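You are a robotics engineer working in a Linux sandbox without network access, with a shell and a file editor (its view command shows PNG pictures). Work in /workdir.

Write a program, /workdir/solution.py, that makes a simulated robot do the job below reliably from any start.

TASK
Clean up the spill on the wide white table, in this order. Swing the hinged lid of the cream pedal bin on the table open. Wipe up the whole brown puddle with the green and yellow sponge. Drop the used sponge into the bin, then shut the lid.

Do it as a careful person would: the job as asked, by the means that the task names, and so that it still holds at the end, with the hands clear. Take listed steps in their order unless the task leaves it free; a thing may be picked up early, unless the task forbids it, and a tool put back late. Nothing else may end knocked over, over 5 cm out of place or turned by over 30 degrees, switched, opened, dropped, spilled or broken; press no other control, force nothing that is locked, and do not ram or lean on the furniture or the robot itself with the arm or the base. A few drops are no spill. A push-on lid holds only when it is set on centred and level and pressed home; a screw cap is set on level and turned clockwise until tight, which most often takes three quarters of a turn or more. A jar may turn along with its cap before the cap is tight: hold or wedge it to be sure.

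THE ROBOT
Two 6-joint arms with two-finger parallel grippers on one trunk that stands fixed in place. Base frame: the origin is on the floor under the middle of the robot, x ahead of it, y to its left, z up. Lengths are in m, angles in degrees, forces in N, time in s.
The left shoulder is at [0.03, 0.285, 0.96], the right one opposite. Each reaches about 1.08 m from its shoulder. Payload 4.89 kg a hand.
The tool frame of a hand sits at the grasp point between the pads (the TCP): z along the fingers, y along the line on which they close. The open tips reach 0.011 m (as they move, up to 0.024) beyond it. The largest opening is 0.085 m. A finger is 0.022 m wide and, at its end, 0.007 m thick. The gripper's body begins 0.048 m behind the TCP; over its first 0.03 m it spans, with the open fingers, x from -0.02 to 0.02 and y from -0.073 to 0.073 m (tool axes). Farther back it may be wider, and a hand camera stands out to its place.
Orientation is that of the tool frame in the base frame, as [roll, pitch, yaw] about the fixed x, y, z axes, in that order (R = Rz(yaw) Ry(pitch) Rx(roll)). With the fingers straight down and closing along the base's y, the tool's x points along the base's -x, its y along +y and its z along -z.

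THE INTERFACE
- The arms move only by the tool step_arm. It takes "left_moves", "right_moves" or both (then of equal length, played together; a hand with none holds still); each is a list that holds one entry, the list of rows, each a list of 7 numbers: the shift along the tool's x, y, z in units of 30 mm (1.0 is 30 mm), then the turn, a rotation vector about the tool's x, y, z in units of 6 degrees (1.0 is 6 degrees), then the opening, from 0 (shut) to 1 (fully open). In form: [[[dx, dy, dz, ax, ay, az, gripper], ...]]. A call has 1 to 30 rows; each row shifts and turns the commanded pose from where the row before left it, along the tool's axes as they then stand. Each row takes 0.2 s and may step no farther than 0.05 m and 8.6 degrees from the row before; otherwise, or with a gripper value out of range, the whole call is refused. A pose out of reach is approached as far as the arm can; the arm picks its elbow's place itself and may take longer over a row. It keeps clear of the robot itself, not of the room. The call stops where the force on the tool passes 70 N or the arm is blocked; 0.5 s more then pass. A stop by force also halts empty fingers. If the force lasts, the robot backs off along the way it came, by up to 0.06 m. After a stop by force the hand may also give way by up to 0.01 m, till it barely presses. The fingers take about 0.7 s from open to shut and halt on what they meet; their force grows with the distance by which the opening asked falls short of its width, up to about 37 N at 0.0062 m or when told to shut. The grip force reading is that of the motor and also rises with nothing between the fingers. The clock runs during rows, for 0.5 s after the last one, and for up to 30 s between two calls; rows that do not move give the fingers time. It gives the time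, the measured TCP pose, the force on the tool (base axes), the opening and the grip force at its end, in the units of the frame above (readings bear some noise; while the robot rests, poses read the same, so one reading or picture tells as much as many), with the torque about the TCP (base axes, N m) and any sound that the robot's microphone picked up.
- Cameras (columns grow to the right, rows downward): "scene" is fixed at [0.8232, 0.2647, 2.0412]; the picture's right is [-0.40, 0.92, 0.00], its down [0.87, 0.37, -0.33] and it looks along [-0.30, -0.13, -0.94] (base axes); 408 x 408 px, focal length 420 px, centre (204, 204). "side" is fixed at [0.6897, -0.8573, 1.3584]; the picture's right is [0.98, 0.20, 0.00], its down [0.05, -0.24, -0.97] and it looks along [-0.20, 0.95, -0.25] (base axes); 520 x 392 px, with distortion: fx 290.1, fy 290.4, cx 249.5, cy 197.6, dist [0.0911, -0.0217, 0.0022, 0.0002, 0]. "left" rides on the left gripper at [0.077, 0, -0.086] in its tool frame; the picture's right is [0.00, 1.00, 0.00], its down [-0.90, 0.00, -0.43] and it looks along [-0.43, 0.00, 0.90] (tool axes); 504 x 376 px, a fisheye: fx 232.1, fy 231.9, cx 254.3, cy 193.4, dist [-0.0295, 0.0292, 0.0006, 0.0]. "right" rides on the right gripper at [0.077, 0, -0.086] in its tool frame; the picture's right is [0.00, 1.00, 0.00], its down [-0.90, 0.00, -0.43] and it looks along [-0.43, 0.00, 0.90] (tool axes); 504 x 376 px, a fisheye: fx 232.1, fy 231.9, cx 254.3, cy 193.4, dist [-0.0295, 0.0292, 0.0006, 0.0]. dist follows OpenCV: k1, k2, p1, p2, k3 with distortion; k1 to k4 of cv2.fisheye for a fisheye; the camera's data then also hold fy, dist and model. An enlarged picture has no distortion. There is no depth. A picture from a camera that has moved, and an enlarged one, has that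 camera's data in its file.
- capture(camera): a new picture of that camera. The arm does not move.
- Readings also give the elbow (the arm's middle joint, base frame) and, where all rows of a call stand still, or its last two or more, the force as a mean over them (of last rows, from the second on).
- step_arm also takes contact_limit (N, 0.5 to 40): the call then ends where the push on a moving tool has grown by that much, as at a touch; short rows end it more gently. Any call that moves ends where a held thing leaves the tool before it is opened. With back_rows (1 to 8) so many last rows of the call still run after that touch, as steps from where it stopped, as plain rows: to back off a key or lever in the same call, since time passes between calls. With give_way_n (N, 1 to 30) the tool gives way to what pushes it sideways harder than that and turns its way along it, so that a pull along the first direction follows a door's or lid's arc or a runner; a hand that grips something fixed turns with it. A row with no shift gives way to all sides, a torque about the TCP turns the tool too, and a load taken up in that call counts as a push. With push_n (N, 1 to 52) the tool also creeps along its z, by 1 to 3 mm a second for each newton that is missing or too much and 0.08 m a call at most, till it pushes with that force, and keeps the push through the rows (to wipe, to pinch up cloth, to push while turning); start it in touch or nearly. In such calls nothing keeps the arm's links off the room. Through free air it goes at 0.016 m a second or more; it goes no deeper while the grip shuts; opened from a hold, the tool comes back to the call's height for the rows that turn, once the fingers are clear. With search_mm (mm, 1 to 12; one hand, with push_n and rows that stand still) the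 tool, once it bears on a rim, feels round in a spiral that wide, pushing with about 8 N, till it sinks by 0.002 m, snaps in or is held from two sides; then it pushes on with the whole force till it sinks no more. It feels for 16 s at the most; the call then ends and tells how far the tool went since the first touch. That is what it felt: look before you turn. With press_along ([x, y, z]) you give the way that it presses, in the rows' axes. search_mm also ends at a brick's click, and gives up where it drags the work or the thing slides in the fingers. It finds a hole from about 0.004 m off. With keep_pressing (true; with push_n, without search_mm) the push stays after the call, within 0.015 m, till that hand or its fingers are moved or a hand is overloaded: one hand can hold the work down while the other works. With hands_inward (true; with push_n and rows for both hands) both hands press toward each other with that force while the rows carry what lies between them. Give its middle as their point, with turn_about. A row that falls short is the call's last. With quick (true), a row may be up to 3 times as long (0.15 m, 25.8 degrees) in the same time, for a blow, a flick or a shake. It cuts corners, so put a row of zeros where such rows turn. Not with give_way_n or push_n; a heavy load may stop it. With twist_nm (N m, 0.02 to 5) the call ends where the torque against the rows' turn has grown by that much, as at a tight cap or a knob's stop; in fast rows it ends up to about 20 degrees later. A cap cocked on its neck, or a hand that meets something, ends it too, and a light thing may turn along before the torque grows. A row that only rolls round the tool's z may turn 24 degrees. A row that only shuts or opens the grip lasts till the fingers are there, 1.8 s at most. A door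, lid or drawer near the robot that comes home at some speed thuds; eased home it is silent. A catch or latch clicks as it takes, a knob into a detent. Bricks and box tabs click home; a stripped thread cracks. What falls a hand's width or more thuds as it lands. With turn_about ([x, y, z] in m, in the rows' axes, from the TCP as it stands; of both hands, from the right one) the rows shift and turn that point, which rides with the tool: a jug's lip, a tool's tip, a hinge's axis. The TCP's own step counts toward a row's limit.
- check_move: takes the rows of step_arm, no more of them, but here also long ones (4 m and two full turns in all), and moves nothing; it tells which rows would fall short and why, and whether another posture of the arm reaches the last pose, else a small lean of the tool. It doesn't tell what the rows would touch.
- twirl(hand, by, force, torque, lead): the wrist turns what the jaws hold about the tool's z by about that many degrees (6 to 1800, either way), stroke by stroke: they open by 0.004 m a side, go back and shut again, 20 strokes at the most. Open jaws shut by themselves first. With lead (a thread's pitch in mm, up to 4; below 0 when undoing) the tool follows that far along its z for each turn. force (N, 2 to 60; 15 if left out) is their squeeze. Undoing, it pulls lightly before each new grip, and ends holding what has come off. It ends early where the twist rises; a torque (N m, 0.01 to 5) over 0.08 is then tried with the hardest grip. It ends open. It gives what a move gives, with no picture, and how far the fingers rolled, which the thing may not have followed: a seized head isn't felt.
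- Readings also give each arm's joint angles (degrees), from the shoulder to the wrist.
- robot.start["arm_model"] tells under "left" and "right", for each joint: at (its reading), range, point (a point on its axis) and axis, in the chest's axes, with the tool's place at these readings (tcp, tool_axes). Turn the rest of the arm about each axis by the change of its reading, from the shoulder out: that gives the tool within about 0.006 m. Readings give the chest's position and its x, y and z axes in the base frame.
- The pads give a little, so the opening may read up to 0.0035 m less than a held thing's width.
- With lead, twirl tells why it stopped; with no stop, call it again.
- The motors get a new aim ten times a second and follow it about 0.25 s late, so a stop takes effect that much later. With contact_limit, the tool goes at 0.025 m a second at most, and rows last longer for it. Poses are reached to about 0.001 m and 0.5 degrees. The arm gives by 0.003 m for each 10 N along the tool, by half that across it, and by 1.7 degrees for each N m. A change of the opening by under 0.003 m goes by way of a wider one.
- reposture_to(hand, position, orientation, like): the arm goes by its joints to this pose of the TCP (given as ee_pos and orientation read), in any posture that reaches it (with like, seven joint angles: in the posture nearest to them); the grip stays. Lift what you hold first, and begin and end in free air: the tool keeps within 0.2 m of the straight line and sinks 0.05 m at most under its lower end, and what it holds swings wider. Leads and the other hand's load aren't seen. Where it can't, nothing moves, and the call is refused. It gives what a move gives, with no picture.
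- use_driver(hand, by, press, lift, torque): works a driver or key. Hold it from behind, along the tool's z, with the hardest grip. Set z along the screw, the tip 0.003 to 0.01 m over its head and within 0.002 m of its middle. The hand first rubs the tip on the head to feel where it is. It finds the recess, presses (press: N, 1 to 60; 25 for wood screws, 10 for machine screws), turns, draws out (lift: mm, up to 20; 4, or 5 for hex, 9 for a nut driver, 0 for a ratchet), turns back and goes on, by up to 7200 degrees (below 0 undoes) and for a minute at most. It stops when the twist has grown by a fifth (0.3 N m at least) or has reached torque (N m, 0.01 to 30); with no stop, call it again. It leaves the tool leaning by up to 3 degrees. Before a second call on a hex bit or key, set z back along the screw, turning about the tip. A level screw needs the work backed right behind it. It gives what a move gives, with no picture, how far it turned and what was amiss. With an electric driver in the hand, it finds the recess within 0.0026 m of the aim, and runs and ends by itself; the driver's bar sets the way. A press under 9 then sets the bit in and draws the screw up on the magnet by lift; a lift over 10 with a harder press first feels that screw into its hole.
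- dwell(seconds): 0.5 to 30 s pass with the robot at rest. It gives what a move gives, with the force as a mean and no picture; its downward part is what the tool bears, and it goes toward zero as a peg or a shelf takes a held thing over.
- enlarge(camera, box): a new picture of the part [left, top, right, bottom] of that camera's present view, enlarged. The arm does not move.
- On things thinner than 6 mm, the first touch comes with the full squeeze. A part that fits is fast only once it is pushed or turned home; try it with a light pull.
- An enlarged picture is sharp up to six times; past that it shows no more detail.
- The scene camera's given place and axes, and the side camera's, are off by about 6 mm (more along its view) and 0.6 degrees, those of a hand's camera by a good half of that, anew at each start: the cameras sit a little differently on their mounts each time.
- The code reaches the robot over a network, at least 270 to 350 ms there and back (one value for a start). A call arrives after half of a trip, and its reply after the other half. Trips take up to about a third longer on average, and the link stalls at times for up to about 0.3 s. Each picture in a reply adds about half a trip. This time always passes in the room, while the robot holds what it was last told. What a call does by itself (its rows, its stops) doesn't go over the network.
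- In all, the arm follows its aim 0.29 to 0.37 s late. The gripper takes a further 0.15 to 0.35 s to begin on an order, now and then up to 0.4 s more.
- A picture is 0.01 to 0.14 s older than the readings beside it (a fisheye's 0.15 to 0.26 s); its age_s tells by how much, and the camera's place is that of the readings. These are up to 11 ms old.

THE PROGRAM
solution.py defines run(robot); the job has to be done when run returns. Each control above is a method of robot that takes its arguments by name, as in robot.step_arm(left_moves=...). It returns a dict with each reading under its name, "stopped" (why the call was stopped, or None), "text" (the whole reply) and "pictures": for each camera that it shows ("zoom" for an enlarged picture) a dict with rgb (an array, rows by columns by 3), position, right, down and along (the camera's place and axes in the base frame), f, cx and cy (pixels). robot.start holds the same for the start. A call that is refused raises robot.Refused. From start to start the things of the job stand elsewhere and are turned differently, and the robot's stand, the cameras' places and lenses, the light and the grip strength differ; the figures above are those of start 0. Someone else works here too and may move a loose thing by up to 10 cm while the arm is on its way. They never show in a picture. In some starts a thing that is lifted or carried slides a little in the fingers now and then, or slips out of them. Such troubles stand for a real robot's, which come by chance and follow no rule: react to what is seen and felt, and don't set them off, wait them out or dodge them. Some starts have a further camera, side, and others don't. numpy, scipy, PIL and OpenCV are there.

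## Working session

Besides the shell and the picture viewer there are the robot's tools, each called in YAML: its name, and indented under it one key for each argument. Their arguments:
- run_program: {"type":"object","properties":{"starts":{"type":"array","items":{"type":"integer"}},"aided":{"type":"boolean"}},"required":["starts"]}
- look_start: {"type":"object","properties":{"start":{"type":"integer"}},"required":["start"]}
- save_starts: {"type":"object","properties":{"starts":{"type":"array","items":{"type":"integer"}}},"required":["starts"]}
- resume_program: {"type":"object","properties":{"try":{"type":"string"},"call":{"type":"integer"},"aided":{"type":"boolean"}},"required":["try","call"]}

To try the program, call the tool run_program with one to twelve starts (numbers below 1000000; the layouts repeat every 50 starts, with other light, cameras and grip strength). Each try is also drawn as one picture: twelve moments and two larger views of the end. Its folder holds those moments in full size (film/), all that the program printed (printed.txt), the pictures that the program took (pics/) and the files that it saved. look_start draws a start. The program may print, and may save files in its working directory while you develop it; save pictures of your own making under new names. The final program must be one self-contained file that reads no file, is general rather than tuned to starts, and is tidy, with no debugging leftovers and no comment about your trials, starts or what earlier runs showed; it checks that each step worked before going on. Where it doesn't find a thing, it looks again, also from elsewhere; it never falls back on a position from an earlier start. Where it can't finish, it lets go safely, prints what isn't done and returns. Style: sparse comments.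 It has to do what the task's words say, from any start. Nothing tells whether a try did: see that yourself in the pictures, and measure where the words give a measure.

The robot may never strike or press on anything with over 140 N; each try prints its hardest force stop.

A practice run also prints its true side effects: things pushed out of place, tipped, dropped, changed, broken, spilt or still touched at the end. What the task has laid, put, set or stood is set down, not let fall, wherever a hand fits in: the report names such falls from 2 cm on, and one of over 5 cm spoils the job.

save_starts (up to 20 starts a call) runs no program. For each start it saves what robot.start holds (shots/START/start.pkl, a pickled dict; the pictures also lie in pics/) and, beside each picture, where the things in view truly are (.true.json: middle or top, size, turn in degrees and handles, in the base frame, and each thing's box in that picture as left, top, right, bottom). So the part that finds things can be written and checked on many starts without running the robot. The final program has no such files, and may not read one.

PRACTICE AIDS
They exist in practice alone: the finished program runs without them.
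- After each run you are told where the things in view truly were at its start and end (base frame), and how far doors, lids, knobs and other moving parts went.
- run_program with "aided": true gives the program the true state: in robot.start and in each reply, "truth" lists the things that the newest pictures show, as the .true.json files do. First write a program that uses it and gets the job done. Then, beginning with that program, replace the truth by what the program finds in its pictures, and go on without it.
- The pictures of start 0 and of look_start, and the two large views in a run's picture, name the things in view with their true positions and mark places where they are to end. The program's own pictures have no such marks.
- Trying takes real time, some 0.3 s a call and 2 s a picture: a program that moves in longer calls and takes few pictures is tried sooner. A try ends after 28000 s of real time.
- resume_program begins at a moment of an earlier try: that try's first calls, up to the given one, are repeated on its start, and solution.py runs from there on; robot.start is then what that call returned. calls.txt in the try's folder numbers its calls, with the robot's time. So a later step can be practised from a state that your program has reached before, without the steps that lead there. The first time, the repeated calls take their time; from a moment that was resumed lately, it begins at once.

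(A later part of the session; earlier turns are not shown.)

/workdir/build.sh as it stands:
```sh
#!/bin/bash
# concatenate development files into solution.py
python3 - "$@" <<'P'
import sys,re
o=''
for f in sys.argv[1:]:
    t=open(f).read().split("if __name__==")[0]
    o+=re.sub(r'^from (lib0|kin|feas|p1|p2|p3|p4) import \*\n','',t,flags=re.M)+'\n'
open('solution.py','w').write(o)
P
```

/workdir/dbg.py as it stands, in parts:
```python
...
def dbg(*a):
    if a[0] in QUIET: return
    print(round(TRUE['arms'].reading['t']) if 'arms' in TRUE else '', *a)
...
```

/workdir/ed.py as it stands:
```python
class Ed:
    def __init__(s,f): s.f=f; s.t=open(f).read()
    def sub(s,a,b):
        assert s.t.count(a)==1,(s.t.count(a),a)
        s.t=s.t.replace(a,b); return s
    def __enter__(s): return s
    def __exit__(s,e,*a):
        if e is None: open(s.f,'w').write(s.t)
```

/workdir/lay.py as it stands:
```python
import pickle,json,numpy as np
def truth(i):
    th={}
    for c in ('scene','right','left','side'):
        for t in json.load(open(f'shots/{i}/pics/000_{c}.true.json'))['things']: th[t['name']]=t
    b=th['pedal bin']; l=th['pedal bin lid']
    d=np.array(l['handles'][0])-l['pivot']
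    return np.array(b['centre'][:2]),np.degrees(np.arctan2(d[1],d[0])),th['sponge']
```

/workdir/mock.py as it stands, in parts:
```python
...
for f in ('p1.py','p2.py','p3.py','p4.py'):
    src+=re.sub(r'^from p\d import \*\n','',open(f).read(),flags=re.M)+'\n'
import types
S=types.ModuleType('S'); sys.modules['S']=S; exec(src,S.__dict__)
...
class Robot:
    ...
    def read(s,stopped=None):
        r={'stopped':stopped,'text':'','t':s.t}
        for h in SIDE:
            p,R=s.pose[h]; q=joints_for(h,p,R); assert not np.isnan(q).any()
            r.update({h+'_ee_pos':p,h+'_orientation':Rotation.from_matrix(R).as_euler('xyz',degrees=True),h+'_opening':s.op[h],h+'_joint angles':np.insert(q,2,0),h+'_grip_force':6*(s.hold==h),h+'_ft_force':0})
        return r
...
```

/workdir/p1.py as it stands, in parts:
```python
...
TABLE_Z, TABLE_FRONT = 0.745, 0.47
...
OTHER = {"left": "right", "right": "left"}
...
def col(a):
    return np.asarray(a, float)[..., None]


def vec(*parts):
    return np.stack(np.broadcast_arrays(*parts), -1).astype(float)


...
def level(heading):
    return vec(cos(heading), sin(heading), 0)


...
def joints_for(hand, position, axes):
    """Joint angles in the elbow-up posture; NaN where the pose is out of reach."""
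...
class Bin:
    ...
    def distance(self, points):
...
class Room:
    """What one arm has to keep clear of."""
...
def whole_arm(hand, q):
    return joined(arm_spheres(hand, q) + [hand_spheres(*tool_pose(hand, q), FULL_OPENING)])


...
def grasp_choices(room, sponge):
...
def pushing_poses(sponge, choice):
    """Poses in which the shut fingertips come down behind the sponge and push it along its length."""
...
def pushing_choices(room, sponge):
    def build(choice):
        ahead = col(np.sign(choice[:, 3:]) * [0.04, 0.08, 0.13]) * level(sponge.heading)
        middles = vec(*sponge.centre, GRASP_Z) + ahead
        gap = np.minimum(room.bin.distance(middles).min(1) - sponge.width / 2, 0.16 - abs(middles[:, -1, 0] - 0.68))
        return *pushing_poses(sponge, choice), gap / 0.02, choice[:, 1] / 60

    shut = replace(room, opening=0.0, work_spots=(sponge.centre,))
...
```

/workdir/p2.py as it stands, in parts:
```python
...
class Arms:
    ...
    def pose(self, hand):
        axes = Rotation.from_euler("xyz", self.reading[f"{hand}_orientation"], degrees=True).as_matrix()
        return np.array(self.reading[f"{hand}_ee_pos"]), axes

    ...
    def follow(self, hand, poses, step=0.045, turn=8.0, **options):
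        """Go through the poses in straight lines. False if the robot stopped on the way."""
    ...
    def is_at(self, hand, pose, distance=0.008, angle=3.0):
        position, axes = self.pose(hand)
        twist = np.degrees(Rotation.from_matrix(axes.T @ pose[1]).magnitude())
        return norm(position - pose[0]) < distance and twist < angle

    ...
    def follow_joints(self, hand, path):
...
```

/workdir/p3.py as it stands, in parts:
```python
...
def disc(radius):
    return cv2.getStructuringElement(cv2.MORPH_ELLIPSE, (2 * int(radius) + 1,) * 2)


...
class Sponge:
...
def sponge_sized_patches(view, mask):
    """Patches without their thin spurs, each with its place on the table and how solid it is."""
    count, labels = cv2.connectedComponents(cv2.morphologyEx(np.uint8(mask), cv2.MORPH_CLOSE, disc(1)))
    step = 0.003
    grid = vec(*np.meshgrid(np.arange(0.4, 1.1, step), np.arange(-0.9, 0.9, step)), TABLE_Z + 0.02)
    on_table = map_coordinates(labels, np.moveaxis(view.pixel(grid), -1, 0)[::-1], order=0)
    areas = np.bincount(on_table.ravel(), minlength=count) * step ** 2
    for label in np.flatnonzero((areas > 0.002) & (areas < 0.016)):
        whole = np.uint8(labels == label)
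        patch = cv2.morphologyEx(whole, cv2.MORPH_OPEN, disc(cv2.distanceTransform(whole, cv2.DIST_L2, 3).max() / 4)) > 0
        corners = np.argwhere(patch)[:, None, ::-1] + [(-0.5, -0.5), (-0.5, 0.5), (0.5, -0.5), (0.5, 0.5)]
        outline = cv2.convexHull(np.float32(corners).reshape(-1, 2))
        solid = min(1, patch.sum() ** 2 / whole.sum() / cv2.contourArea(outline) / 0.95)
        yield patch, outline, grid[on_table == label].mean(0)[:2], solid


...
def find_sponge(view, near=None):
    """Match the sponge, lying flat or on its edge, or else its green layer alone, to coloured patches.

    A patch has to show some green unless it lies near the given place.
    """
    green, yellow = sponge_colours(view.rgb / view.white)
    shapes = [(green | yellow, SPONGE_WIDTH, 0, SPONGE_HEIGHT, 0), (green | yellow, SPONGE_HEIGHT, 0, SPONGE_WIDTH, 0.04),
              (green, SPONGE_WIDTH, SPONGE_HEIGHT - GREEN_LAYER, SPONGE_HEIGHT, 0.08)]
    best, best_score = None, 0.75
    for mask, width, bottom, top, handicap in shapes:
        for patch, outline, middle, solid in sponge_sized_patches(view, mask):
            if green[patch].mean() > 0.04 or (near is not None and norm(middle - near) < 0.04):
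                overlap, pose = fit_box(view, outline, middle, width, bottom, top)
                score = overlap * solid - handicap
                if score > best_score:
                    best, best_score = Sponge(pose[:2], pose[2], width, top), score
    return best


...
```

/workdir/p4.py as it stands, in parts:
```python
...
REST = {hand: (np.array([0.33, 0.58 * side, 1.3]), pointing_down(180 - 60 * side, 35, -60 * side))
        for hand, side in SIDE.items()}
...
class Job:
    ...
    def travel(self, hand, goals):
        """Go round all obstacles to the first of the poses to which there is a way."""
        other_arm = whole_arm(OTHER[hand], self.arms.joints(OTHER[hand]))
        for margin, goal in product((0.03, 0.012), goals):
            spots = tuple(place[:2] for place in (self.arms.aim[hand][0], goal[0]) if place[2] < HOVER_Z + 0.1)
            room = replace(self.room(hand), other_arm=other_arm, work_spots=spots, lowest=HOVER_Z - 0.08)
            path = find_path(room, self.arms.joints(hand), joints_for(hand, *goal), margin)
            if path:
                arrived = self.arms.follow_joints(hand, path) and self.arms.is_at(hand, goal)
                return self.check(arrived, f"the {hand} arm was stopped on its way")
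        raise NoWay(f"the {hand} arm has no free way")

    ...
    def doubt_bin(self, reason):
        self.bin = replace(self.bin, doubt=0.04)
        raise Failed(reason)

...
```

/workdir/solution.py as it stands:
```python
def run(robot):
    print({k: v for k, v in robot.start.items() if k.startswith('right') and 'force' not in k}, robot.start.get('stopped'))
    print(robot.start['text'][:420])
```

```bash
cd /workdir && python3 - <<'E'
from ed import Ed
with Ed('p4.py') as e:
    e.sub('''                arrived = self.arms.follow_joints(hand, path) and self.arms.is_at(hand, goal)
''','''                arrived = self.arms.follow_joints(hand, path) and self.arms.is_at(hand, goal, 0.025)
                if arrived and not self.arms.is_at(hand, goal, 0.005):
                    dbg('correct', self.arms.pose(hand)[0] - goal[0])
                    arrived = self.arms.follow(hand, [goal])
''')
E
./build.sh p1.py p2.py p3.py dbg.py p4.py e10.py
cat > t31.py <<'E'
from p4 import *
from lay import truth
c,th,_=truth(0); B=Bin(c,th,90.)
room=lambda hand: Room(hand,B,whole_arm(OTHER[hand], joints_for(OTHER[hand], *REST[OTHER[hand]])))
for x in (0.48,0.9,0.95,1.0):
    print(x,*[''.join('.R'[bool(grasp_choices(room('right'),Sponge(np.array([x,y]),h,.06,.032)))] for h in (0,60,120)) for y in (-0.72,-0.6,-0.4,-0.2,-0.1)],flush=True)
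E
python3 t31.py
```

```text
0.48 RRR RRR RRR RRR RRR
0.9 RRR RRR RRR RRR RRR
0.95 RRR RRR RRR RRR RRR
1.0 ... RRR RRR ..R ...
```

run_program:
  starts: [31,38]
  aided: true

```text
start 31: the program ran to its end; ended at 362 s after 111 calls; force stops 0; side effects: none; picture: runs/029_start31/film.png
truly, at the start (base frame, m): pedal bin lid middle [0.69, 0.304, 1.108], turned to -0.0 degrees (shut 0.0, open 94.0); sponge middle [0.605, -0.295, 0.761]; pedal bin middle [0.69, 0.305, 0.917], turned -5.0 degrees
truly, at the end (base frame, m): pedal bin lid middle [0.69, 0.304, 1.108], turned to -0.0 degrees (shut 0.0, open 94.0); sponge middle [0.716, 0.353, 0.785]; pedal bin middle [0.69, 0.305, 0.917], turned -5.0 degrees
truly, parts that move: pedal bin lid turns from 0 (shut) to 94 (open) degrees: -0 at the start, -0 to 90.3 on the way, -0 at the end; pedal turns from 0 (shut) to 6 (open) degrees: -0 at the start, -0 to -0 on the way, -0 at the end; jet lighter trigger slides from 0 (shut) to 2 (open) mm: -0 at the start, -0 to -0 on the way, -0 at the end; ultraviolet torch button slides from 0 (shut) to 2 (open) mm: -0 at the start, -0 to -0 on the way, -0 at the end
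42 mean [-0.4  2.8] 0.3 0.0 0.87
147     #44 TRUE sponge [0.668 0.038 0.761] [0.673 0.098 0.763]
156 correct [ 0.006 -0.005  0.001]
166 correct [-0.006  0.005  0.001]
now Sponge(centre=array([0.672, 0.094]), heading=np.float64(-5.730906376724767), width=0.06, height=0.032) 0.21473290435613096 -95.16517888477327
179 push right [268.725   0.     42.631  -0.985] [0.673 0.094]
While wiping: the place is out of reach.
260 wet 0
278     #92 heard: thud
278     #92 TRUE sponge [0.692 0.311 1.088] [0.716 0.353 0.785]
[True, True, True, True]

start 38: the program ran to its end; ended at 387 s after 130 calls; force stops 0; side effects: none; picture: runs/029_start38/film.png
truly, at the start (base frame, m): pedal bin lid middle [0.623, 0.169, 1.108], turned to -0.0 degrees (shut 0.0, open 94.0); sponge middle [0.666, -0.446, 0.761]; pedal bin middle [0.623, 0.168, 0.917], turned 152.0 degrees
truly, at the end (base frame, m): pedal bin lid middle [0.623, 0.169, 1.108], turned to -0.0 degrees (shut 0.0, open 94.0); sponge middle [0.651, 0.18, 0.785]; pedal bin middle [0.623, 0.168, 0.917], turned 152.0 degrees
truly, parts that move: pedal bin lid turns from 0 (shut) to 94 (open) degrees: -0 at the start, -0 to 90.1 on the way, -0 at the end; pedal turns from 0 (shut) to 6 (open) degrees: -0 at the start, -0 to -0 on the way, -0 at the end; ultraviolet torch button slides from 0 (shut) to 2 (open) mm: -0 at the start, -0 to -0 on the way, -0 at the end; jet lighter trigger slides from 0 (shut) to 2 (open) mm: -0 at the start, -0 to -0 on the way, -0 at the end
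41 mean [-0.7 -2.2] 0.1 0.0 0.69
132     #42 TRUE sponge [ 0.651 -0.102  0.761] [0.642 0.005 0.762]
now Sponge(centre=array([0.642, 0.   ]), heading=np.float64(184.9142883323782), width=0.06, height=0.032) 0.1667275177028344 -85
While wiping: the place is out of reach.
While wiping: the place is out of reach.
216 push right [264.796  13.965 109.416   0.421] [0.64 0.  ]
While wiping: the place is out of reach.
288 wet 76
304 wet 0
321     #113 heard: thud, thud
321     #113 TRUE sponge [0.623 0.165 1.227] [0.651 0.18  0.785]
[True, True, True, True]
```

```bash
cd /workdir && python3 - <<'E'
from ed import Ed
with Ed('p1.py') as e:
    e.sub('''        gap = np.minimum(room.bin.distance(middles).min(1) - sponge.width / 2, 0.16 - abs(middles[:, -1, 0] - 0.68))
        return *pushing_poses(sponge, choice), gap / 0.02, choice[:, 1] / 60
''','''        past_bin = room.bin.distance(middles).min(1) - sponge.width / 2 + 0.006
        on_table = 0.17 - abs(middles[:, -1, 0] - TABLE_FRONT - 0.21)
        return *pushing_poses(sponge, choice), np.minimum(past_bin, on_table) / 0.02, choice[:, 1] / 60
''')
E
./build.sh p1.py p2.py p3.py dbg.py p4.py
cat > t32.py <<'E'
from p4 import *
from lay import truth
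for s in (38,2,3,14):
    c,th,_=truth(s); B=Bin(c,th,90.)
    room=lambda hand: Room(hand,B,whole_arm(OTHER[hand], joints_for(OTHER[hand], *REST[OTHER[hand]])))
    for r in (0.16,0.175,0.21):
        o=[]
        for a in (-115,-100,-85,-70,-50):
            sp=Sponge(c+r*level(a)[:2],a+90,.06,.032)
            o.append('x' if B.distance(vec(*sp.centre,.77)+col([-.04,0,.04])*level(a+90)).min()<.028 else 'G' if grasp_choices(room('right'),sp) else 'P' if any(pushing_choices(room(h),sp) for h in ('right','left')) else '.')
        print(s,r,*o,flush=True)
E
python3 t32.py
```

```text
38 0.16 P . . . .
38 0.175 P P P . P
38 0.21 G G G G G
2 0.16 . P . P P
2 0.175 P P P P P
2 0.21 G G G G G
3 0.16 x x x x x
3 0.175 x x x x x
3 0.21 G P P P G
14 0.16 x x . P P
14 0.175 x x P P P
14 0.21 x G G G G
```

run_program:
  starts: [7000,7109,7215,7334,7437,7532,7606,7721]
  aided: true

```text
start 7000: the program ran to its end; ended at 237 s after 72 calls; force stops 0; side effects: none; picture: runs/030_start7000/film.png
truly, at the start (base frame, m): pedal bin lid middle [0.655, 0.166, 1.108], turned to -0.0 degrees (shut 0.0, open 94.0); sponge middle [0.555, -0.182, 0.761]; pedal bin middle [0.655, 0.165, 0.917], turned -159.0 degrees
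truly, at the end (base frame, m): pedal bin lid middle [0.655, 0.166, 1.108], turned to -0.0 degrees (shut 0.0, open 94.0); sponge middle [0.677, 0.177, 0.785]; pedal bin middle [0.655, 0.165, 0.917], turned -159.0 degrees
truly, parts that move: pedal bin lid turns from 0 (shut) to 94 (open) degrees: -0 at the start, -0 to 89.8 on the way, -0 at the end; pedal turns from 0 (shut) to 6 (open) degrees: -0 at the start, -0 to -0 on the way, -0 at the end; jet lighter trigger slides from 0 (shut) to 2 (open) mm: -0 at the start, -0 to -0 on the way, -0 at the end; ultraviolet torch button slides from 0 (shut) to 2 (open) mm: -0 at the start, -0 to -0 on the way, -0 at the end
40 mean [ 1.1 -1.7] -0.2 0.0 0.73
150 correct [ 0.005 -0.001 -0.001]
152 wet 0
165     #52 heard: thud
165     #52 TRUE sponge [0.658 0.165 1.153] [0.677 0.177 0.785]
180 correct [-0.005  0.004  0.001]
236 correct [-0.003  0.003  0.006]
All done.

start 7109: the program ran to its end; ended at 271 s after 84 calls; force stops 0; side effects: none; picture: runs/030_start7109/film.png
truly, at the start (base frame, m): pedal bin lid middle [0.61, 0.452, 1.108], turned to -0.0 degrees (shut 0.0, open 94.0); sponge middle [0.873, -0.256, 0.761]; pedal bin middle [0.61, 0.451, 0.917], turned -179.0 degrees
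truly, at the end (base frame, m): pedal bin lid middle [0.61, 0.452, 1.108], turned to -0.0 degrees (shut 0.0, open 94.0); sponge middle [0.612, 0.448, 0.785]; pedal bin middle [0.61, 0.451, 0.917], turned -179.0 degrees
truly, parts that move: pedal bin lid turns from 0 (shut) to 94 (open) degrees: -0 at the start, -0 to 90.5 on the way, -0 at the end; ultraviolet torch button slides from 0 (shut) to 2 (open) mm: -0 at the start, -0 to -0 on the way, -0 at the end; pedal turns from 0 (shut) to 6 (open) degrees: -0 at the start, -0 to -0 on the way, -0 at the end; jet lighter trigger slides from 0 (shut) to 2 (open) mm: -0 at the start, -0 to -0 on the way, -0 at the end
37 mean [-1.1 -4.1] 0.2 0.0 0.67
151 wet 0
217     #69 heard: thud
217     #69 TRUE sponge [0.609 0.446 1.086] [0.612 0.448 0.785]
All done.

start 7215: the program ran to its end; ended at 234 s after 69 calls; force stops 0; side effects: none; picture: runs/030_start7215/film.png
truly, at the start (base frame, m): pedal bin lid middle [0.612, 0.327, 1.108], turned to -0.0 degrees (shut 0.0, open 94.0); sponge middle [0.75, -0.139, 0.761]; pedal bin middle [0.611, 0.327, 0.917], turned 98.0 degrees
truly, at the end (base frame, m): pedal bin lid middle [0.612, 0.327, 1.108], turned to -0.0 degrees (shut 0.0, open 94.0); sponge middle [0.606, 0.353, 0.785]; pedal bin middle [0.611, 0.327, 0.917], turned 98.0 degrees
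truly, parts that move: pedal bin lid turns from 0 (shut) to 94 (open) degrees: -0 at the start, -0 to 89.2 on the way, -0 at the end; pedal turns from 0 (shut) to 6 (open) degrees: -0 at the start, -0 to -0 on the way, -0 at the end; jet lighter trigger slides from 0 (shut) to 2 (open) mm: -0 at the start, -0 to -0 on the way, -0 at the end; ultraviolet torch button slides from 0 (shut) to 2 (open) mm: -0 at the start, -0 to -0 on the way, -0 at the end
32 correct [ 0.005 -0.002  0.003]
41 mean [-1.7 -0.3] -0.8 0.0 0.56
149 wet 0
160     #51 heard: thud
160     #51 TRUE sponge [0.608 0.329 1.086] [0.606 0.353 0.785]
177 correct [ 0.001 -0.001  0.005]
All done.

start 7334: the program ran to its end; ended at 278 s after 88 calls; force stops 0; side effects: none; picture: runs/030_start7334/film.png
truly, at the start (base frame, m): pedal bin lid middle [0.609, 0.485, 1.108], turned to -0.0 degrees (shut 0.0, open 94.0); sponge middle [0.657, -0.308, 0.761]; pedal bin middle [0.609, 0.484, 0.917], turned 177.0 degrees
truly, at the end (base frame, m): pedal bin lid middle [0.609, 0.485, 1.108], turned to -0.0 degrees (shut 0.0, open 94.0); sponge middle [0.602, 0.485, 0.785]; pedal bin middle [0.609, 0.484, 0.917], turned 177.0 degrees
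truly, parts that move: pedal bin lid turns from 0 (shut) to 94 (open) degrees: -0 at the start, -0 to 89.8 on the way, -0 at the end; ultraviolet torch button slides from 0 (shut) to 2 (open) mm: -0 at the start, -0 to -0 on the way, -0 at the end; pedal turns from 0 (shut) to 6 (open) degrees: -0 at the start, -0 to -0 on the way, -0 at the end; jet lighter trigger slides from 0 (shut) to 2 (open) mm: -0 at the start, -0 to -0 on the way, -0 at the end
24 correct [ 0.001 -0.002 -0.005]
40 mean [-1.1 -2.5] -0.7 0.0 0.67
104 correct [-0.006 -0.003 -0.002]
148 wet 0
182 correct [ 0.005 -0.001  0.002]
192 correct [-0.004 -0.    -0.004]
218 correct [-0.003 -0.001 -0.004]
222     #73 heard: thud
222     #73 TRUE sponge [0.608 0.475 1.088] [0.602 0.485 0.785]
All done.

start 7437: the program ran to its end; ended at 243 s after 71 calls; force stops 0; side effects: none; picture: runs/030_start7437/film.png
truly, at the start (base frame, m): pedal bin lid middle [0.654, 0.374, 1.108], turned to -0.0 degrees (shut 0.0, open 94.0); sponge middle [0.902, -0.25, 0.761]; pedal bin middle [0.655, 0.374, 0.917], turned -81.0 degrees
truly, at the end (base frame, m): pedal bin lid middle [0.654, 0.374, 1.108], turned to -0.0 degrees (shut 0.0, open 94.0); sponge middle [0.67, 0.455, 0.816]; pedal bin middle [0.655, 0.374, 0.917], turned -81.0 degrees
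truly, parts that move: pedal bin lid turns from 0 (shut) to 94 (open) degrees: -0 at the start, -0 to 89.9 on the way, -0 at the end; pedal turns from 0 (shut) to 6 (open) degrees: -0 at the start, -0 to -0 on the way, -0 at the end; jet lighter trigger slides from 0 (shut) to 2 (open) mm: -0 at the start, -0 to -0 on the way, -0 at the end; ultraviolet torch button slides from 0 (shut) to 2 (open) mm: -0 at the start, -0 to -0 on the way, -0 at the end
39 mean [2.  1.2] 0.4 0.0 0.72
84 correct [-0.001  0.002 -0.005]
150 wet 0
160 correct [-0.002 -0.005  0.   ]
164     #52 heard: thud
164     #52 TRUE sponge [0.656 0.371 1.094] [0.67  0.455 0.816]
All done.

start 7532: the program ran to its end; ended at 250 s after 70 calls; force stops 0; side effects: none; picture: runs/030_start7532/film.png
truly, at the start (base frame, m): pedal bin lid middle [0.779, 0.374, 1.108], turned to -0.0 degrees (shut 0.0, open 94.0); sponge middle [0.591, -0.494, 0.761]; pedal bin middle [0.779, 0.375, 0.917], turned 1.0 degrees
truly, at the end (base frame, m): pedal bin lid middle [0.779, 0.374, 1.108], turned to -0.0 degrees (shut 0.0, open 94.0); sponge middle [0.804, 0.432, 0.816]; pedal bin middle [0.779, 0.375, 0.917], turned 1.0 degrees
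truly, parts that move: pedal bin lid turns from 0 (shut) to 94 (open) degrees: -0 at the start, -0 to 90.1 on the way, -0 at the end; pedal turns from 0 (shut) to 6 (open) degrees: -0 at the start, -0 to -0 on the way, -0 at the end; ultraviolet torch button slides from 0 (shut) to 2 (open) mm: -0 at the start, -0 to -0 on the way, -0 at the end; jet lighter trigger slides from 0 (shut) to 2 (open) mm: -0 at the start, -0 to -0 on the way, -0 at the end
42 mean [0.2 1.7] 0.0 0.0 0.85
158 wet 0
171     #51 heard: thud
171     #51 TRUE sponge [0.747 0.351 1.155] [0.804 0.43  0.816]
All done.

start 7606: the program ran to its end; ended at 226 s after 66 calls; force stops 0; side effects: none; picture: runs/030_start7606/film.png
truly, at the start (base frame, m): pedal bin lid middle [0.632, 0.235, 1.108], turned to -0.0 degrees (shut 0.0, open 94.0); sponge middle [0.72, -0.221, 0.761]; pedal bin middle [0.632, 0.234, 0.917], turned 172.0 degrees
truly, at the end (base frame, m): pedal bin lid middle [0.632, 0.235, 1.108], turned to -0.0 degrees (shut 0.0, open 94.0); sponge middle [0.648, 0.243, 0.785]; pedal bin middle [0.632, 0.234, 0.917], turned 172.0 degrees
truly, parts that move: pedal bin lid turns from 0 (shut) to 94 (open) degrees: -0 at the start, -0 to 90.3 on the way, -0 at the end; pedal turns from 0 (shut) to 6 (open) degrees: -0 at the start, -0 to -0 on the way, -0 at the end; jet lighter trigger slides from 0 (shut) to 2 (open) mm: -0 at the start, -0 to -0 on the way, -0 at the end
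40 mean [-0.4 -2. ] 0.4 0.0 0.68
144 wet 0
157     #49 heard: thud, thud
157     #49 TRUE sponge [0.63  0.236 1.201] [0.647 0.243 0.785]
All done.

start 7721: the program ran to its end; ended at 236 s after 70 calls; force stops 0; side effects: none; picture: runs/030_start7721/film.png
truly, at the start (base frame, m): pedal bin lid middle [0.706, 0.306, 1.108], turned to -0.0 degrees (shut 0.0, open 94.0); sponge middle [0.739, -0.398, 0.761]; pedal bin middle [0.706, 0.305, 0.917], turned -178.0 degrees
truly, at the end (base frame, m): pedal bin lid middle [0.706, 0.306, 1.108], turned to -0.0 degrees (shut 0.0, open 94.0); sponge middle [0.722, 0.349, 0.785]; pedal bin middle [0.706, 0.305, 0.917], turned -178.0 degrees
truly, parts that move: pedal bin lid turns from 0 (shut) to 94 (open) degrees: -0 at the start, -0 to 90.8 on the way, -0 at the end; ultraviolet torch button slides from 0 (shut) to 2 (open) mm: -0 at the start, -0 to -0 on the way, -0 at the end; pedal turns from 0 (shut) to 6 (open) degrees: -0 at the start, -0 to -0 on the way, -0 at the end; jet lighter trigger slides from 0 (shut) to 2 (open) mm: -0 at the start, -0 to -0 on the way, -0 at the end
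42 mean [ 0.4 -5.1] 1.1 0.0 0.69
153 wet 0
169     #52 heard: thud
169     #52 TRUE sponge [0.671 0.32  1.153] [0.722 0.349 0.785]
184 correct [0.002 0.003 0.004]
All done.
```

```bash
cd /workdir && cat > final.sh <<'E'
#!/bin/bash
python3 - <<'P'
import re
parts=[]
for f in ('p1.py','p2.py','p3.py','p4.py'):
    t=re.sub(r'^from p\d import \*\n','',open(f).read(),flags=re.M)
    t=re.sub(r'^ *dbg(bin)?\(.*\n','',t,flags=re.M)
    parts.append(t.strip('\n'))
open('solution.py','w').write('\n\n\n'.join(parts)+'\n')
P
python3 -m py_compile solution.py; wc -l solution.py; grep -n "dbg" solution.py; awk 'length>120{print FILENAME": "FNR": "length}' solution.py
python3 - <<'P'
import ast,re
s=open('solution.py').read(); t=ast.parse(s)
names={n.name for n in ast.walk(t) if isinstance(n,(ast.FunctionDef,ast.ClassDef))}|{n.id for n in ast.walk(t) if isinstance(n,ast.Name) and isinstance(n.ctx,ast.Store)}|{a.asname or a.name for n in ast.walk(t) if isinstance(n,(ast.Import,ast.ImportFrom)) for a in n.names}|{n.attr for n in ast.walk(t) if isinstance(n,ast.Attribute) and isinstance(n.ctx,ast.Store)}
print('used once:',[n for n in names if len(re.findall(r'\b'+n+r'\b',s))<2])
for f in ast.walk(t):
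    if isinstance(f,ast.FunctionDef):
        loads={n.id for n in ast.walk(f) if isinstance(n,ast.Name) and isinstance(n.ctx,ast.Load)}
        st={n.id for n in ast.walk(f) if isinstance(n,ast.Name) and isinstance(n.ctx,ast.Store)}|{a.arg for a in f.args.args}
        if st-loads-{'_','self'}: print(f.name,st-loads-{'_','self'})
P
E
chmod +x final.sh; ./final.sh; sed -n '/^# -* the job/,$p' solution.py
```

```text
1324 solution.py
solution.py: 851: 121
solution.py: 879: 122
used once: ['run']
insist {'attempt'}
# ---------------------------------------------------------------- the job

REST = {hand: (np.array([0.33, 0.58 * side, 1.3]), pointing_down(180 - 60 * side, 35, -60 * side))
        for hand, side in SIDE.items()}
LOOKOUTS = [(0.68, -0.3), (0.68, 0.0), (0.68, -0.6), (0.68, 0.3), (0.68, 0.6)]
OPENING_ANGLES = [0, 2, *np.arange(5, 82, 4), 84, 86.5, 88.5, LID_OPEN, LID_OPEN]
SHUTTING_ANGLES = [*np.arange(LID_OPEN, 60, -2.5), *np.arange(60, 5, -4), 6, 4.5, 3.5, 3,
                   *np.arange(2.5, -1.3, -0.15)]


class Job:
    def __init__(self, robot):
        self.arms = Arms(robot)
        self.holder = None  # the hand that holds the sponge
        self.sponge_width = SPONGE_WIDTH
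        self.puddle = self.wet = None  # points of the whole puddle, and of what is left of it
        self.bare_places = []
        self.seen_from_rest = {}
        self.wiping_rounds = 0
        self.let_go_over_bin = False
        self.last_heading = None
        self.bin = search_bin([self.view(hand) for hand in SIDE], 0.0, self.last_heading)

    # Getting about.

    def room(self, hand):
        resting = whole_arm(OTHER[hand], joints_for(OTHER[hand], *REST[OTHER[hand]]))
        return Room(hand, self.bin, resting, self.arms.opening[hand], hand == self.holder)

    def check_grip(self):
        if self.holder and self.arms.reading[f"{self.holder}_grip_force"] < 1.5:
            self.holder = None
            raise Failed("the sponge is not in the fingers")

    def check(self, holds, complaint):
        self.check_grip()
        if not holds:
            raise Failed(complaint)

    def choose_hand(self, plan, hand=None):
        """The given hand, else the one with the better plan, and its best few choices."""
        plans = {side: choices for side in ([hand] if hand else SIDE) if (choices := plan(self.room(side)))}
        if not plans:
            raise NoWay("the place is out of reach")
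        hand = max(plans, key=lambda side: plans[side][0][0] - 0.2 * self.arms.is_at(side, REST[side]))
        return hand, [choice for _, choice in plans[hand][:60:20]]

    def travel(self, hand, goals):
        """Go round all obstacles to the first of the poses to which there is a way."""
        other_arm = whole_arm(OTHER[hand], self.arms.joints(OTHER[hand]))
        for margin, goal in product((0.03, 0.012), goals):
            spots = tuple(place[:2] for place in (self.arms.aim[hand][0], goal[0]) if place[2] < HOVER_Z + 0.1)
            room = replace(self.room(hand), other_arm=other_arm, work_spots=spots, lowest=HOVER_Z - 0.08)
            path = find_path(room, self.arms.joints(hand), joints_for(hand, *goal), margin)
            if path:
                arrived = self.arms.follow_joints(hand, path) and self.arms.is_at(hand, goal, 0.025)
                if arrived and not self.arms.is_at(hand, goal, 0.005):
                    arrived = self.arms.follow(hand, [goal])
                return self.check(arrived, f"the {hand} arm was stopped on its way")
        raise NoWay(f"the {hand} arm has no free way")

    def rest(self, *hands):
        for hand in hands:
            if not self.arms.is_at(hand, REST[hand]):
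                self.travel(hand, [REST[hand]])

    def move(self, hand, *goals):
        self.rest(OTHER[hand])
        self.travel(hand, goals)

    def set_height(self, hand, z, **options):
        return self.arms.shift(hand, (z - self.arms.aim[hand][0][2]) * UP, **options)

    def recover(self):
        """Open the empty hands and lift the hands off the table."""
        for hand in SIDE:
            if hand != self.holder:
                self.arms.grip(hand, FULL_OPENING)
            if self.arms.aim[hand][0][2] < HOVER_Z - 0.01:
                self.set_height(hand, HOVER_Z)

    # Looking.

    def view(self, hand):
        parts = [whole_arm(side, self.arms.joints(side)) for side in SIDE]
        if self.holder:
            parts.append(hand_spheres(*self.arms.pose(self.holder), 0, sponge=True))
        return View(self.arms.capture(hand), joined(parts))

    def look(self, target, near, along=-UP, right=None, hand=None):
        """Bring a camera over the target; gives its hand and its view."""
        hand, choices = self.choose_hand(
            lambda room: view_choices(room, self.arms.joints(room.hand), target, near, along, right),
            self.holder or hand)
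        self.move(hand, *(view_pose(self.room(hand), target, choice) for choice in choices))
        return hand, self.view(hand)

    def look_at_table(self, place, tilt=0):
        """A close view of a place on the table, tilted toward the bin."""
        away = level(bearing(place - self.bin.centre))
        return self.look(vec(*place, TABLE_Z), 0.31, -cos(tilt) * UP - sin(tilt) * away)[1]

    def survey(self):
        """Views from where the hands are, then from all over the table."""
        for hand in ("right", "left"):
            yield self.view(hand)
        for place in LOOKOUTS:
            yield self.look(vec(*place, TABLE_Z), 0.5)[1]

    # The bin.

    def doubt_bin(self, reason):
        self.bin = replace(self.bin, doubt=0.04)
        raise Failed(reason)

    def look_into_bin(self):
        """Look down on the bin and note whether its lid is open."""
        view = self.look(vec(*self.bin.centre, RIM_Z), 0.28)[1]
        darkness = mouth_darkness(view, self.bin)
        self.bin = replace(self.bin, angle=LID_OPEN if darkness > 0.5 else 0.0)
        if not (darkness < 0.15 or darkness > 0.85 or self.bin.doubt):
            self.doubt_bin("the bin's mouth is not where it was")
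        return view

    def find_bin(self):
        if not self.bin.doubt:
            return
        if self.holder:
            self.lay_sponge_down()
        self.rest("right", "left")
        views = [self.view(hand) for hand in SIDE]
        self.bin = search_bin(views, self.bin.angle, self.last_heading)
        self.bare_places = bare_places(views, self.bin)
        self.seen_from_rest = {hand: body_place(view, self.bin.centre) for hand, view in zip(SIDE, views)}
        views.append(self.look_into_bin())
        for guess in orient_bin(views, self.bin, self.last_heading):
            self.bin = guess
            with suppress(NoWay):
                if self.measure_bin():
                    return
        raise Failed("the bin was not made out")

    def measure_bin(self):
        """Refine the bin's pose from close by; False if its front, with the pedal, is not on this side.

        Two views, one upside down, cancel the error of the camera's mount.
        """
        front = level(self.bin.heading)
        sight = vec(*self.bin.centre, TAB_Z) + BIN_RADIUS * front, 0.2, -cos(28) * UP - sin(28) * front
        hand, first = self.look(*sight)
        views = first, self.look(*sight, right=-first.axes[0], hand=hand)[1]
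        one, two = fits = [fit_bin(view, self.bin) for view in views]
        support, by_pedal = max(map(find_pedal, views, fits))
        heading = by_pedal if self.bin.angle else np.median([one.heading, two.heading, by_pedal])
        if support < 0.35 or abs(heading - by_pedal) > 5 or norm(one.centre - two.centre) > 0.025:
            return False
        self.bin = Bin((one.centre + two.centre) / 2, heading, one.angle)
        self.last_heading = heading
        return True

    def check_bin(self, hand):
        """See with a resting hand's camera that the bin still stands where it was measured."""
        expected = self.seen_from_rest[hand]
        if norm(body_place(self.view(hand), expected, trust=3) - expected) > 0.01:
            self.doubt_bin("the bin is not where it was")

    def swing_lid(self, angle):
        shutting = angle == 0
        hand, (style, *_) = self.choose_hand(lambda room: lid_styles(room, shutting))

        def poses(angles, slack=0.0, back=0.0):
            return list(zip(*cage_poses(self.bin, style, shutting, np.array(angles), slack, back)[:2]))

        self.arms.grip(hand, FULL_OPENING if shutting else CAGE_OPENING)
        self.move(hand, *poses([self.bin.angle], 0.5, STAND_OFF))
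        self.check_bin(OTHER[hand])
        swung = self.arms.follow(hand, poses([self.bin.angle], 0.5), step=0.005, contact_limit=3)
        if swung:
            self.arms.grip(hand, CAGE_OPENING)
            swung = self.arms.follow(hand, poses(SHUTTING_ANGLES if shutting else OPENING_ANGLES))
        if swung:
            self.bin = replace(self.bin, angle=angle)
            self.arms.follow(hand, poses([angle], 0.5), step=0.012)
        self.arms.shift(hand, -STAND_OFF * self.arms.aim[hand][1][:, 2], step=0.012)
        self.arms.grip(hand, FULL_OPENING)
        if not swung:
            self.doubt_bin("the hand met something at the lid")

    def set_lid(self, angle):
        self.find_bin()
        if self.bin.angle != angle:
            self.swing_lid(angle)
            self.look_into_bin()
        if self.bin.angle != angle:
            self.doubt_bin("the lid did not follow the hand")

    # The sponge.

    def seek_sponge(self):
        for sponge in filter(None, map(find_sponge, self.survey())):
            distance = norm(sponge.centre - self.bin.centre)
            if distance > NEAR_BIN:
                return sponge
            if distance > BIN_RADIUS:
                return find_sponge(self.look_at_table(sponge.centre, 20), near=sponge.centre) or sponge
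        return None

    def sees_sponge_in_bin(self):
        view = self.look_into_bin()
        self.check(self.bin.angle, "the lid is no longer open")
        return sponge_in_bin(view, self.bin)

    def push_sponge(self, sponge):
        """Slide a sponge that lies too close to the bin out into the open."""
        hand, (choice, *_) = self.choose_hand(lambda room: pushing_choices(room, sponge))
        over, low, *stroke, up = zip(*pushing_poses(sponge, choice))
        self.arms.grip(hand, 0.0)
        self.move(hand, over)
        if self.arms.follow(hand, [low]) and self.arms.follow(hand, stroke, step=0.005, contact_limit=4):
            self.arms.follow(hand, [up])
        self.set_height(hand, up[0][2])

    def pick_sponge(self, sponge, purpose, hand=None):
        """Take the sponge with a hand that also has a plan for its purpose."""
        def plan(room):
            uses = purpose(room)
            return uses and [(score + uses[0][0], choice) for score, choice in grasp_choices(room, sponge)]

        self.check(sponge, "the sponge was not found")
        try:
            hand, (choice, *_) = self.choose_hand(plan, hand)
        except NoWay:
            if norm(sponge.centre - self.bin.centre) < NEAR_BIN:
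                self.push_sponge(sponge)
            raise
        self.move(hand, grasp_pose(sponge, choice, HOVER_Z))
        for z, options in ((TABLE_Z + sponge.height + 0.05, {}), (GRASP_Z, {"step": 0.005, "contact_limit": 3})):
            seen = find_sponge(self.view(hand), near=sponge.centre)
            self.check(seen and seen.is_like(sponge), "the sponge is not where it was")
            sponge = seen
            self.arms.follow(hand, [grasp_pose(sponge, choice, self.arms.aim[hand][0][2])])
            self.check(self.set_height(hand, z, **options), "the hand met something over the sponge")
        self.arms.grip(hand, SQUEEZE * sponge.width)
        self.holder, self.sponge_width, self.let_go_over_bin = hand, sponge.width, False
        self.check(self.set_height(hand, HOVER_Z, step=0.025), "the sponge could not be lifted")

    def touch_table(self, place, axes):
        """Bring the held sponge down on the table; False if it does not stand out of the fingers."""
        self.move(self.holder, (vec(*place[:2], HOVER_Z), axes))
        self.check(self.set_height(self.holder, GRASP_Z + 0.03), "the hand met something over the table")
        touched = not self.set_height(self.holder, GRASP_Z - 0.004, step=0.002, contact_limit=1.5)
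        self.check_grip()
        return touched

    def release(self):
        self.holder = None
        self.recover()

    def lay_sponge_down(self, taker=None):
        spot = laying_place(self.bare_places, self.room(self.holder), taker and self.room(taker))
        self.check(spot, "there is no place to lay the sponge down")
        self.touch_table(*spot)
        self.release()

    def carry_to_bin(self, least_score):
        """Bring the sponge over the mouth; False if this hand has no good way there."""
        choices = drop_choices(self.room(self.holder))
        try:
            self.move(self.holder, *(drop_pose(self.bin, choice)
                                     for score, choice in choices[:60:20] if score > least_score))
        except NoWay:
            return False
        return True

    # The puddle.

    def measure_puddle(self):
        for view in self.survey():
            rough = find_puddle(view, self.bin)
            if rough is not None:
                close = find_puddle(self.look_at_table(rough.mean(0)), self.bin)
                if close is not None and norm(close.mean(0) - rough.mean(0)) < 0.04:
                    return close if len(close) > 0.85 * len(rough) else np.vstack([rough, close])
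        raise Failed("the puddle was not found")

    def wipe(self, spots):
        """Wipe over the spots and back; later rounds go closer to the bin."""
        def plan(room):
            gap = 0.002 - 0.005 * min(self.wiping_rounds, 3)
            return wiping_choices(room, self.arms.joints(room.hand), spots, self.sponge_width, gap)

        if not self.holder:
            self.pick_sponge(self.seek_sponge(), plan)
        hand, ((path, axes), *_) = self.choose_hand(plan, self.holder)
        self.check_bin(OTHER[hand])
        if not self.touch_table(path[0], axes):
            self.release()
            raise Failed("the sponge has slid up between the fingers")
        path[:, 2] = self.arms.aim[hand][0][2]
        self.wiping_rounds += 1
        finished = self.arms.follow(hand, [(point, axes) for point in path[1:]], push_n=WIPE_FORCE)
        self.check(self.set_height(hand, HOVER_Z) and finished, "the wiping was stopped")

    def leftovers(self):
        for tilt in (0, 25):
            spots = wet_spots(self.look_at_table(self.puddle.mean(0), tilt), self.puddle, self.bin)
            if spots is not None:
                return spots
        raise Failed("the puddle's place is out of sight")

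    # The steps. Each can be called again after it has failed.

    def open_lid(self):
        self.set_lid(LID_OPEN)

    def wipe_puddle(self):
        self.set_lid(LID_OPEN)
        if self.puddle is None:
            self.puddle = self.wet = self.measure_puddle()
        for _ in range(3):
            self.wipe(self.wet)
            self.wet = self.leftovers()
            if not len(self.wet):
                return
            self.puddle = np.vstack([self.puddle, self.wet])
        self.lay_sponge_down()
        raise Failed("some of the puddle is left")

    def discard_sponge(self):
        self.set_lid(LID_OPEN)
        if not self.holder:
            if self.sees_sponge_in_bin():
                return
            sponge = self.seek_sponge()
            if sponge is None and self.let_go_over_bin:  # it lies in the dark of the bin
                return
            self.pick_sponge(sponge, drop_choices)
        if not self.carry_to_bin(least_score=0.2):
            taker = OTHER[self.holder]
            self.lay_sponge_down(taker)
            self.pick_sponge(self.seek_sponge(), drop_choices, taker)
            self.check(self.carry_to_bin(least_score=-np.inf), "the bin's mouth is out of reach")
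        self.check_bin(OTHER[self.holder])
        self.release()
        self.arms.robot.dwell(seconds=1.5)
        self.let_go_over_bin = True
        self.check(self.sees_sponge_in_bin(), "the sponge is not seen in the bin")

    def shut_lid(self):
        self.set_lid(0.0)

    def clear_hands(self):
        if self.holder:
            self.lay_sponge_down()
        self.rest(*SIDE)

    def insist(self, name, step, attempts):
        for attempt in range(attempts):
            try:
                self.recover()
                step()
                return True
            except (Failed, self.arms.robot.Refused) as reason:
                print(f"While {name}: {reason}.")
        return False


def run(robot):
    job = Job(robot)
    steps = [("opening the lid", job.open_lid, 5), ("wiping up the puddle", job.wipe_puddle, 10),
             ("dropping the sponge into the bin", job.discard_sponge, 8), ("shutting the lid", job.shut_lid, 5)]
    while steps and job.insist(*steps[0]):
        steps.pop(0)
    undone = [name for name, _, _ in steps]
    if not job.insist("clearing the hands", job.clear_hands, 3):
        undone.append("clearing the hands")
    print(f"Not done: {', '.join(undone)}." if undone else "All done.")
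```

```bash
cd /workdir && python3 - <<'E'
from ed import Ed
with Ed('p4.py') as e:
    e.sub('''        self.bin = replace(self.bin, angle=LID_OPEN if darkness > 0.5 else 0.0)
        if not (darkness < 0.15 or darkness > 0.85 or self.bin.doubt):
            self.doubt_bin("the bin's mouth is not where it was")
''','''        if not (darkness < 0.15 or darkness > 0.85 or self.bin.doubt):
            self.doubt_bin("the bin's mouth is not where it was")
        self.bin = replace(self.bin, angle=LID_OPEN if darkness > 0.5 else 0.0)
''')
    e.sub('''            if sponge is None and self.let_go_over_bin:  # it lies in the dark of the bin
''','''            if sponge is None and self.let_go_over_bin:
                print("The sponge was let go over the bin, but shows neither in it nor on the table.")
''')
    e.sub("for attempt in range(attempts):","for _ in range(attempts):")
    e.sub("        self.last_heading = None\n","        self.last_heading = None  # of the bin, once it has been measured\n")
with Ed('p3.py') as e:
    e.sub('''        patch = cv2.morphologyEx(whole, cv2.MORPH_OPEN, disc(cv2.distanceTransform(whole, cv2.DIST_L2, 3).max() / 4)) > 0
''','''        thickness = cv2.distanceTransform(whole, cv2.DIST_L2, 3).max()
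        patch = cv2.morphologyEx(whole, cv2.MORPH_OPEN, disc(thickness / 4)) > 0
''')
    e.sub('''    shapes = [(green | yellow, SPONGE_WIDTH, 0, SPONGE_HEIGHT, 0), (green | yellow, SPONGE_HEIGHT, 0, SPONGE_WIDTH, 0.04),
''','''    shapes = [(green | yellow, SPONGE_WIDTH, 0, SPONGE_HEIGHT, 0),
              (green | yellow, SPONGE_HEIGHT, 0, SPONGE_WIDTH, 0.04),
''')
E
./final.sh; grep -n "#" solution.py | grep -v "# ---" | cut -c1-150; grep -n "open(\|truth\|import " solution.py; cp solution.py v/solution_candidate1.py
```

```text
1327 solution.py
used once: ['run']
17:# Sizes of the things of the job.
22:PEDAL = 0.14, 0.177, 0.047, 0.787  # near and far edge, half width, height
25:# Sizes and joint ranges of the arms.
34:# How the work is done.
37:SQUEEZE = 0.7  # share of the sponge's width that is left between the fingers
39:NEAR_BIN = 0.28  # within this of its middle, the bin may hinder a grasp
206:    heading: float  # from the hinge to the tab
208:    doubt: float = 0.0  # further margin while its pose is not measured
240:    work_spots: tuple = ()  # where the hand may come down
259:        if self.sponge:  # keep it over the table in case it slips
425:        tilt = abs(axes[:, 0, 2, 1])  # a tilted hand lets the sponge lie on its lower finger
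778:    for _ in range(1 if is_open else 6):  # a wrong guess would lead the arm into an open lid
833:    heading: float  # of its long side
920:    mask = binary_fill_holes(brown(colours) & seen).astype(np.uint8)  # glare leaves holes
963:        self.holder = None  # the hand that holds the sponge
965:        self.puddle = self.wet = None  # points of the whole puddle, and of what is left of it
970:        self.last_heading = None  # of the bin, once it has been measured
973:    # Getting about.
1031:    # Looking.
1059:    # The bin.
1146:    # The sponge.
1224:    # The puddle.
1260:    # The steps. Each can be called again after it has failed.
5:from contextlib import suppress
6:from dataclasses import dataclass, replace
7:from itertools import product
9:import cv2
10:import numpy as np
11:from scipy.ndimage import binary_fill_holes, map_coordinates
12:from scipy.optimize import minimize
13:from scipy.spatial.transform import Rotation
```

run_program:
  starts: [90012]

```text
start 90012: the program ran to its end; ended at 266 s after 75 calls; force stops 0; side effects: none; picture: runs/031_start90012/film.png
truly, at the start (base frame, m): pedal bin lid middle [0.631, 0.216, 1.108], turned to -0.0 degrees (shut 0.0, open 94.0); sponge middle [0.685, -0.299, 0.761]; pedal bin middle [0.631, 0.217, 0.917], turned 8.0 degrees
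truly, at the end (base frame, m): pedal bin lid middle [0.631, 0.216, 1.108], turned to -0.0 degrees (shut 0.0, open 94.0); sponge middle [0.664, 0.245, 0.785]; pedal bin middle [0.631, 0.217, 0.917], turned 8.0 degrees
truly, parts that move: pedal bin lid turns from 0 (shut) to 94 (open) degrees: -0 at the start, -0 to 89.6 on the way, -0 at the end; pedal turns from 0 (shut) to 6 (open) degrees: -0 at the start, -0 to -0 on the way, -0 at the end; jet lighter trigger slides from 0 (shut) to 2 (open) mm: -0 at the start, -0 to -0 on the way, -0 at the end
All done.
```

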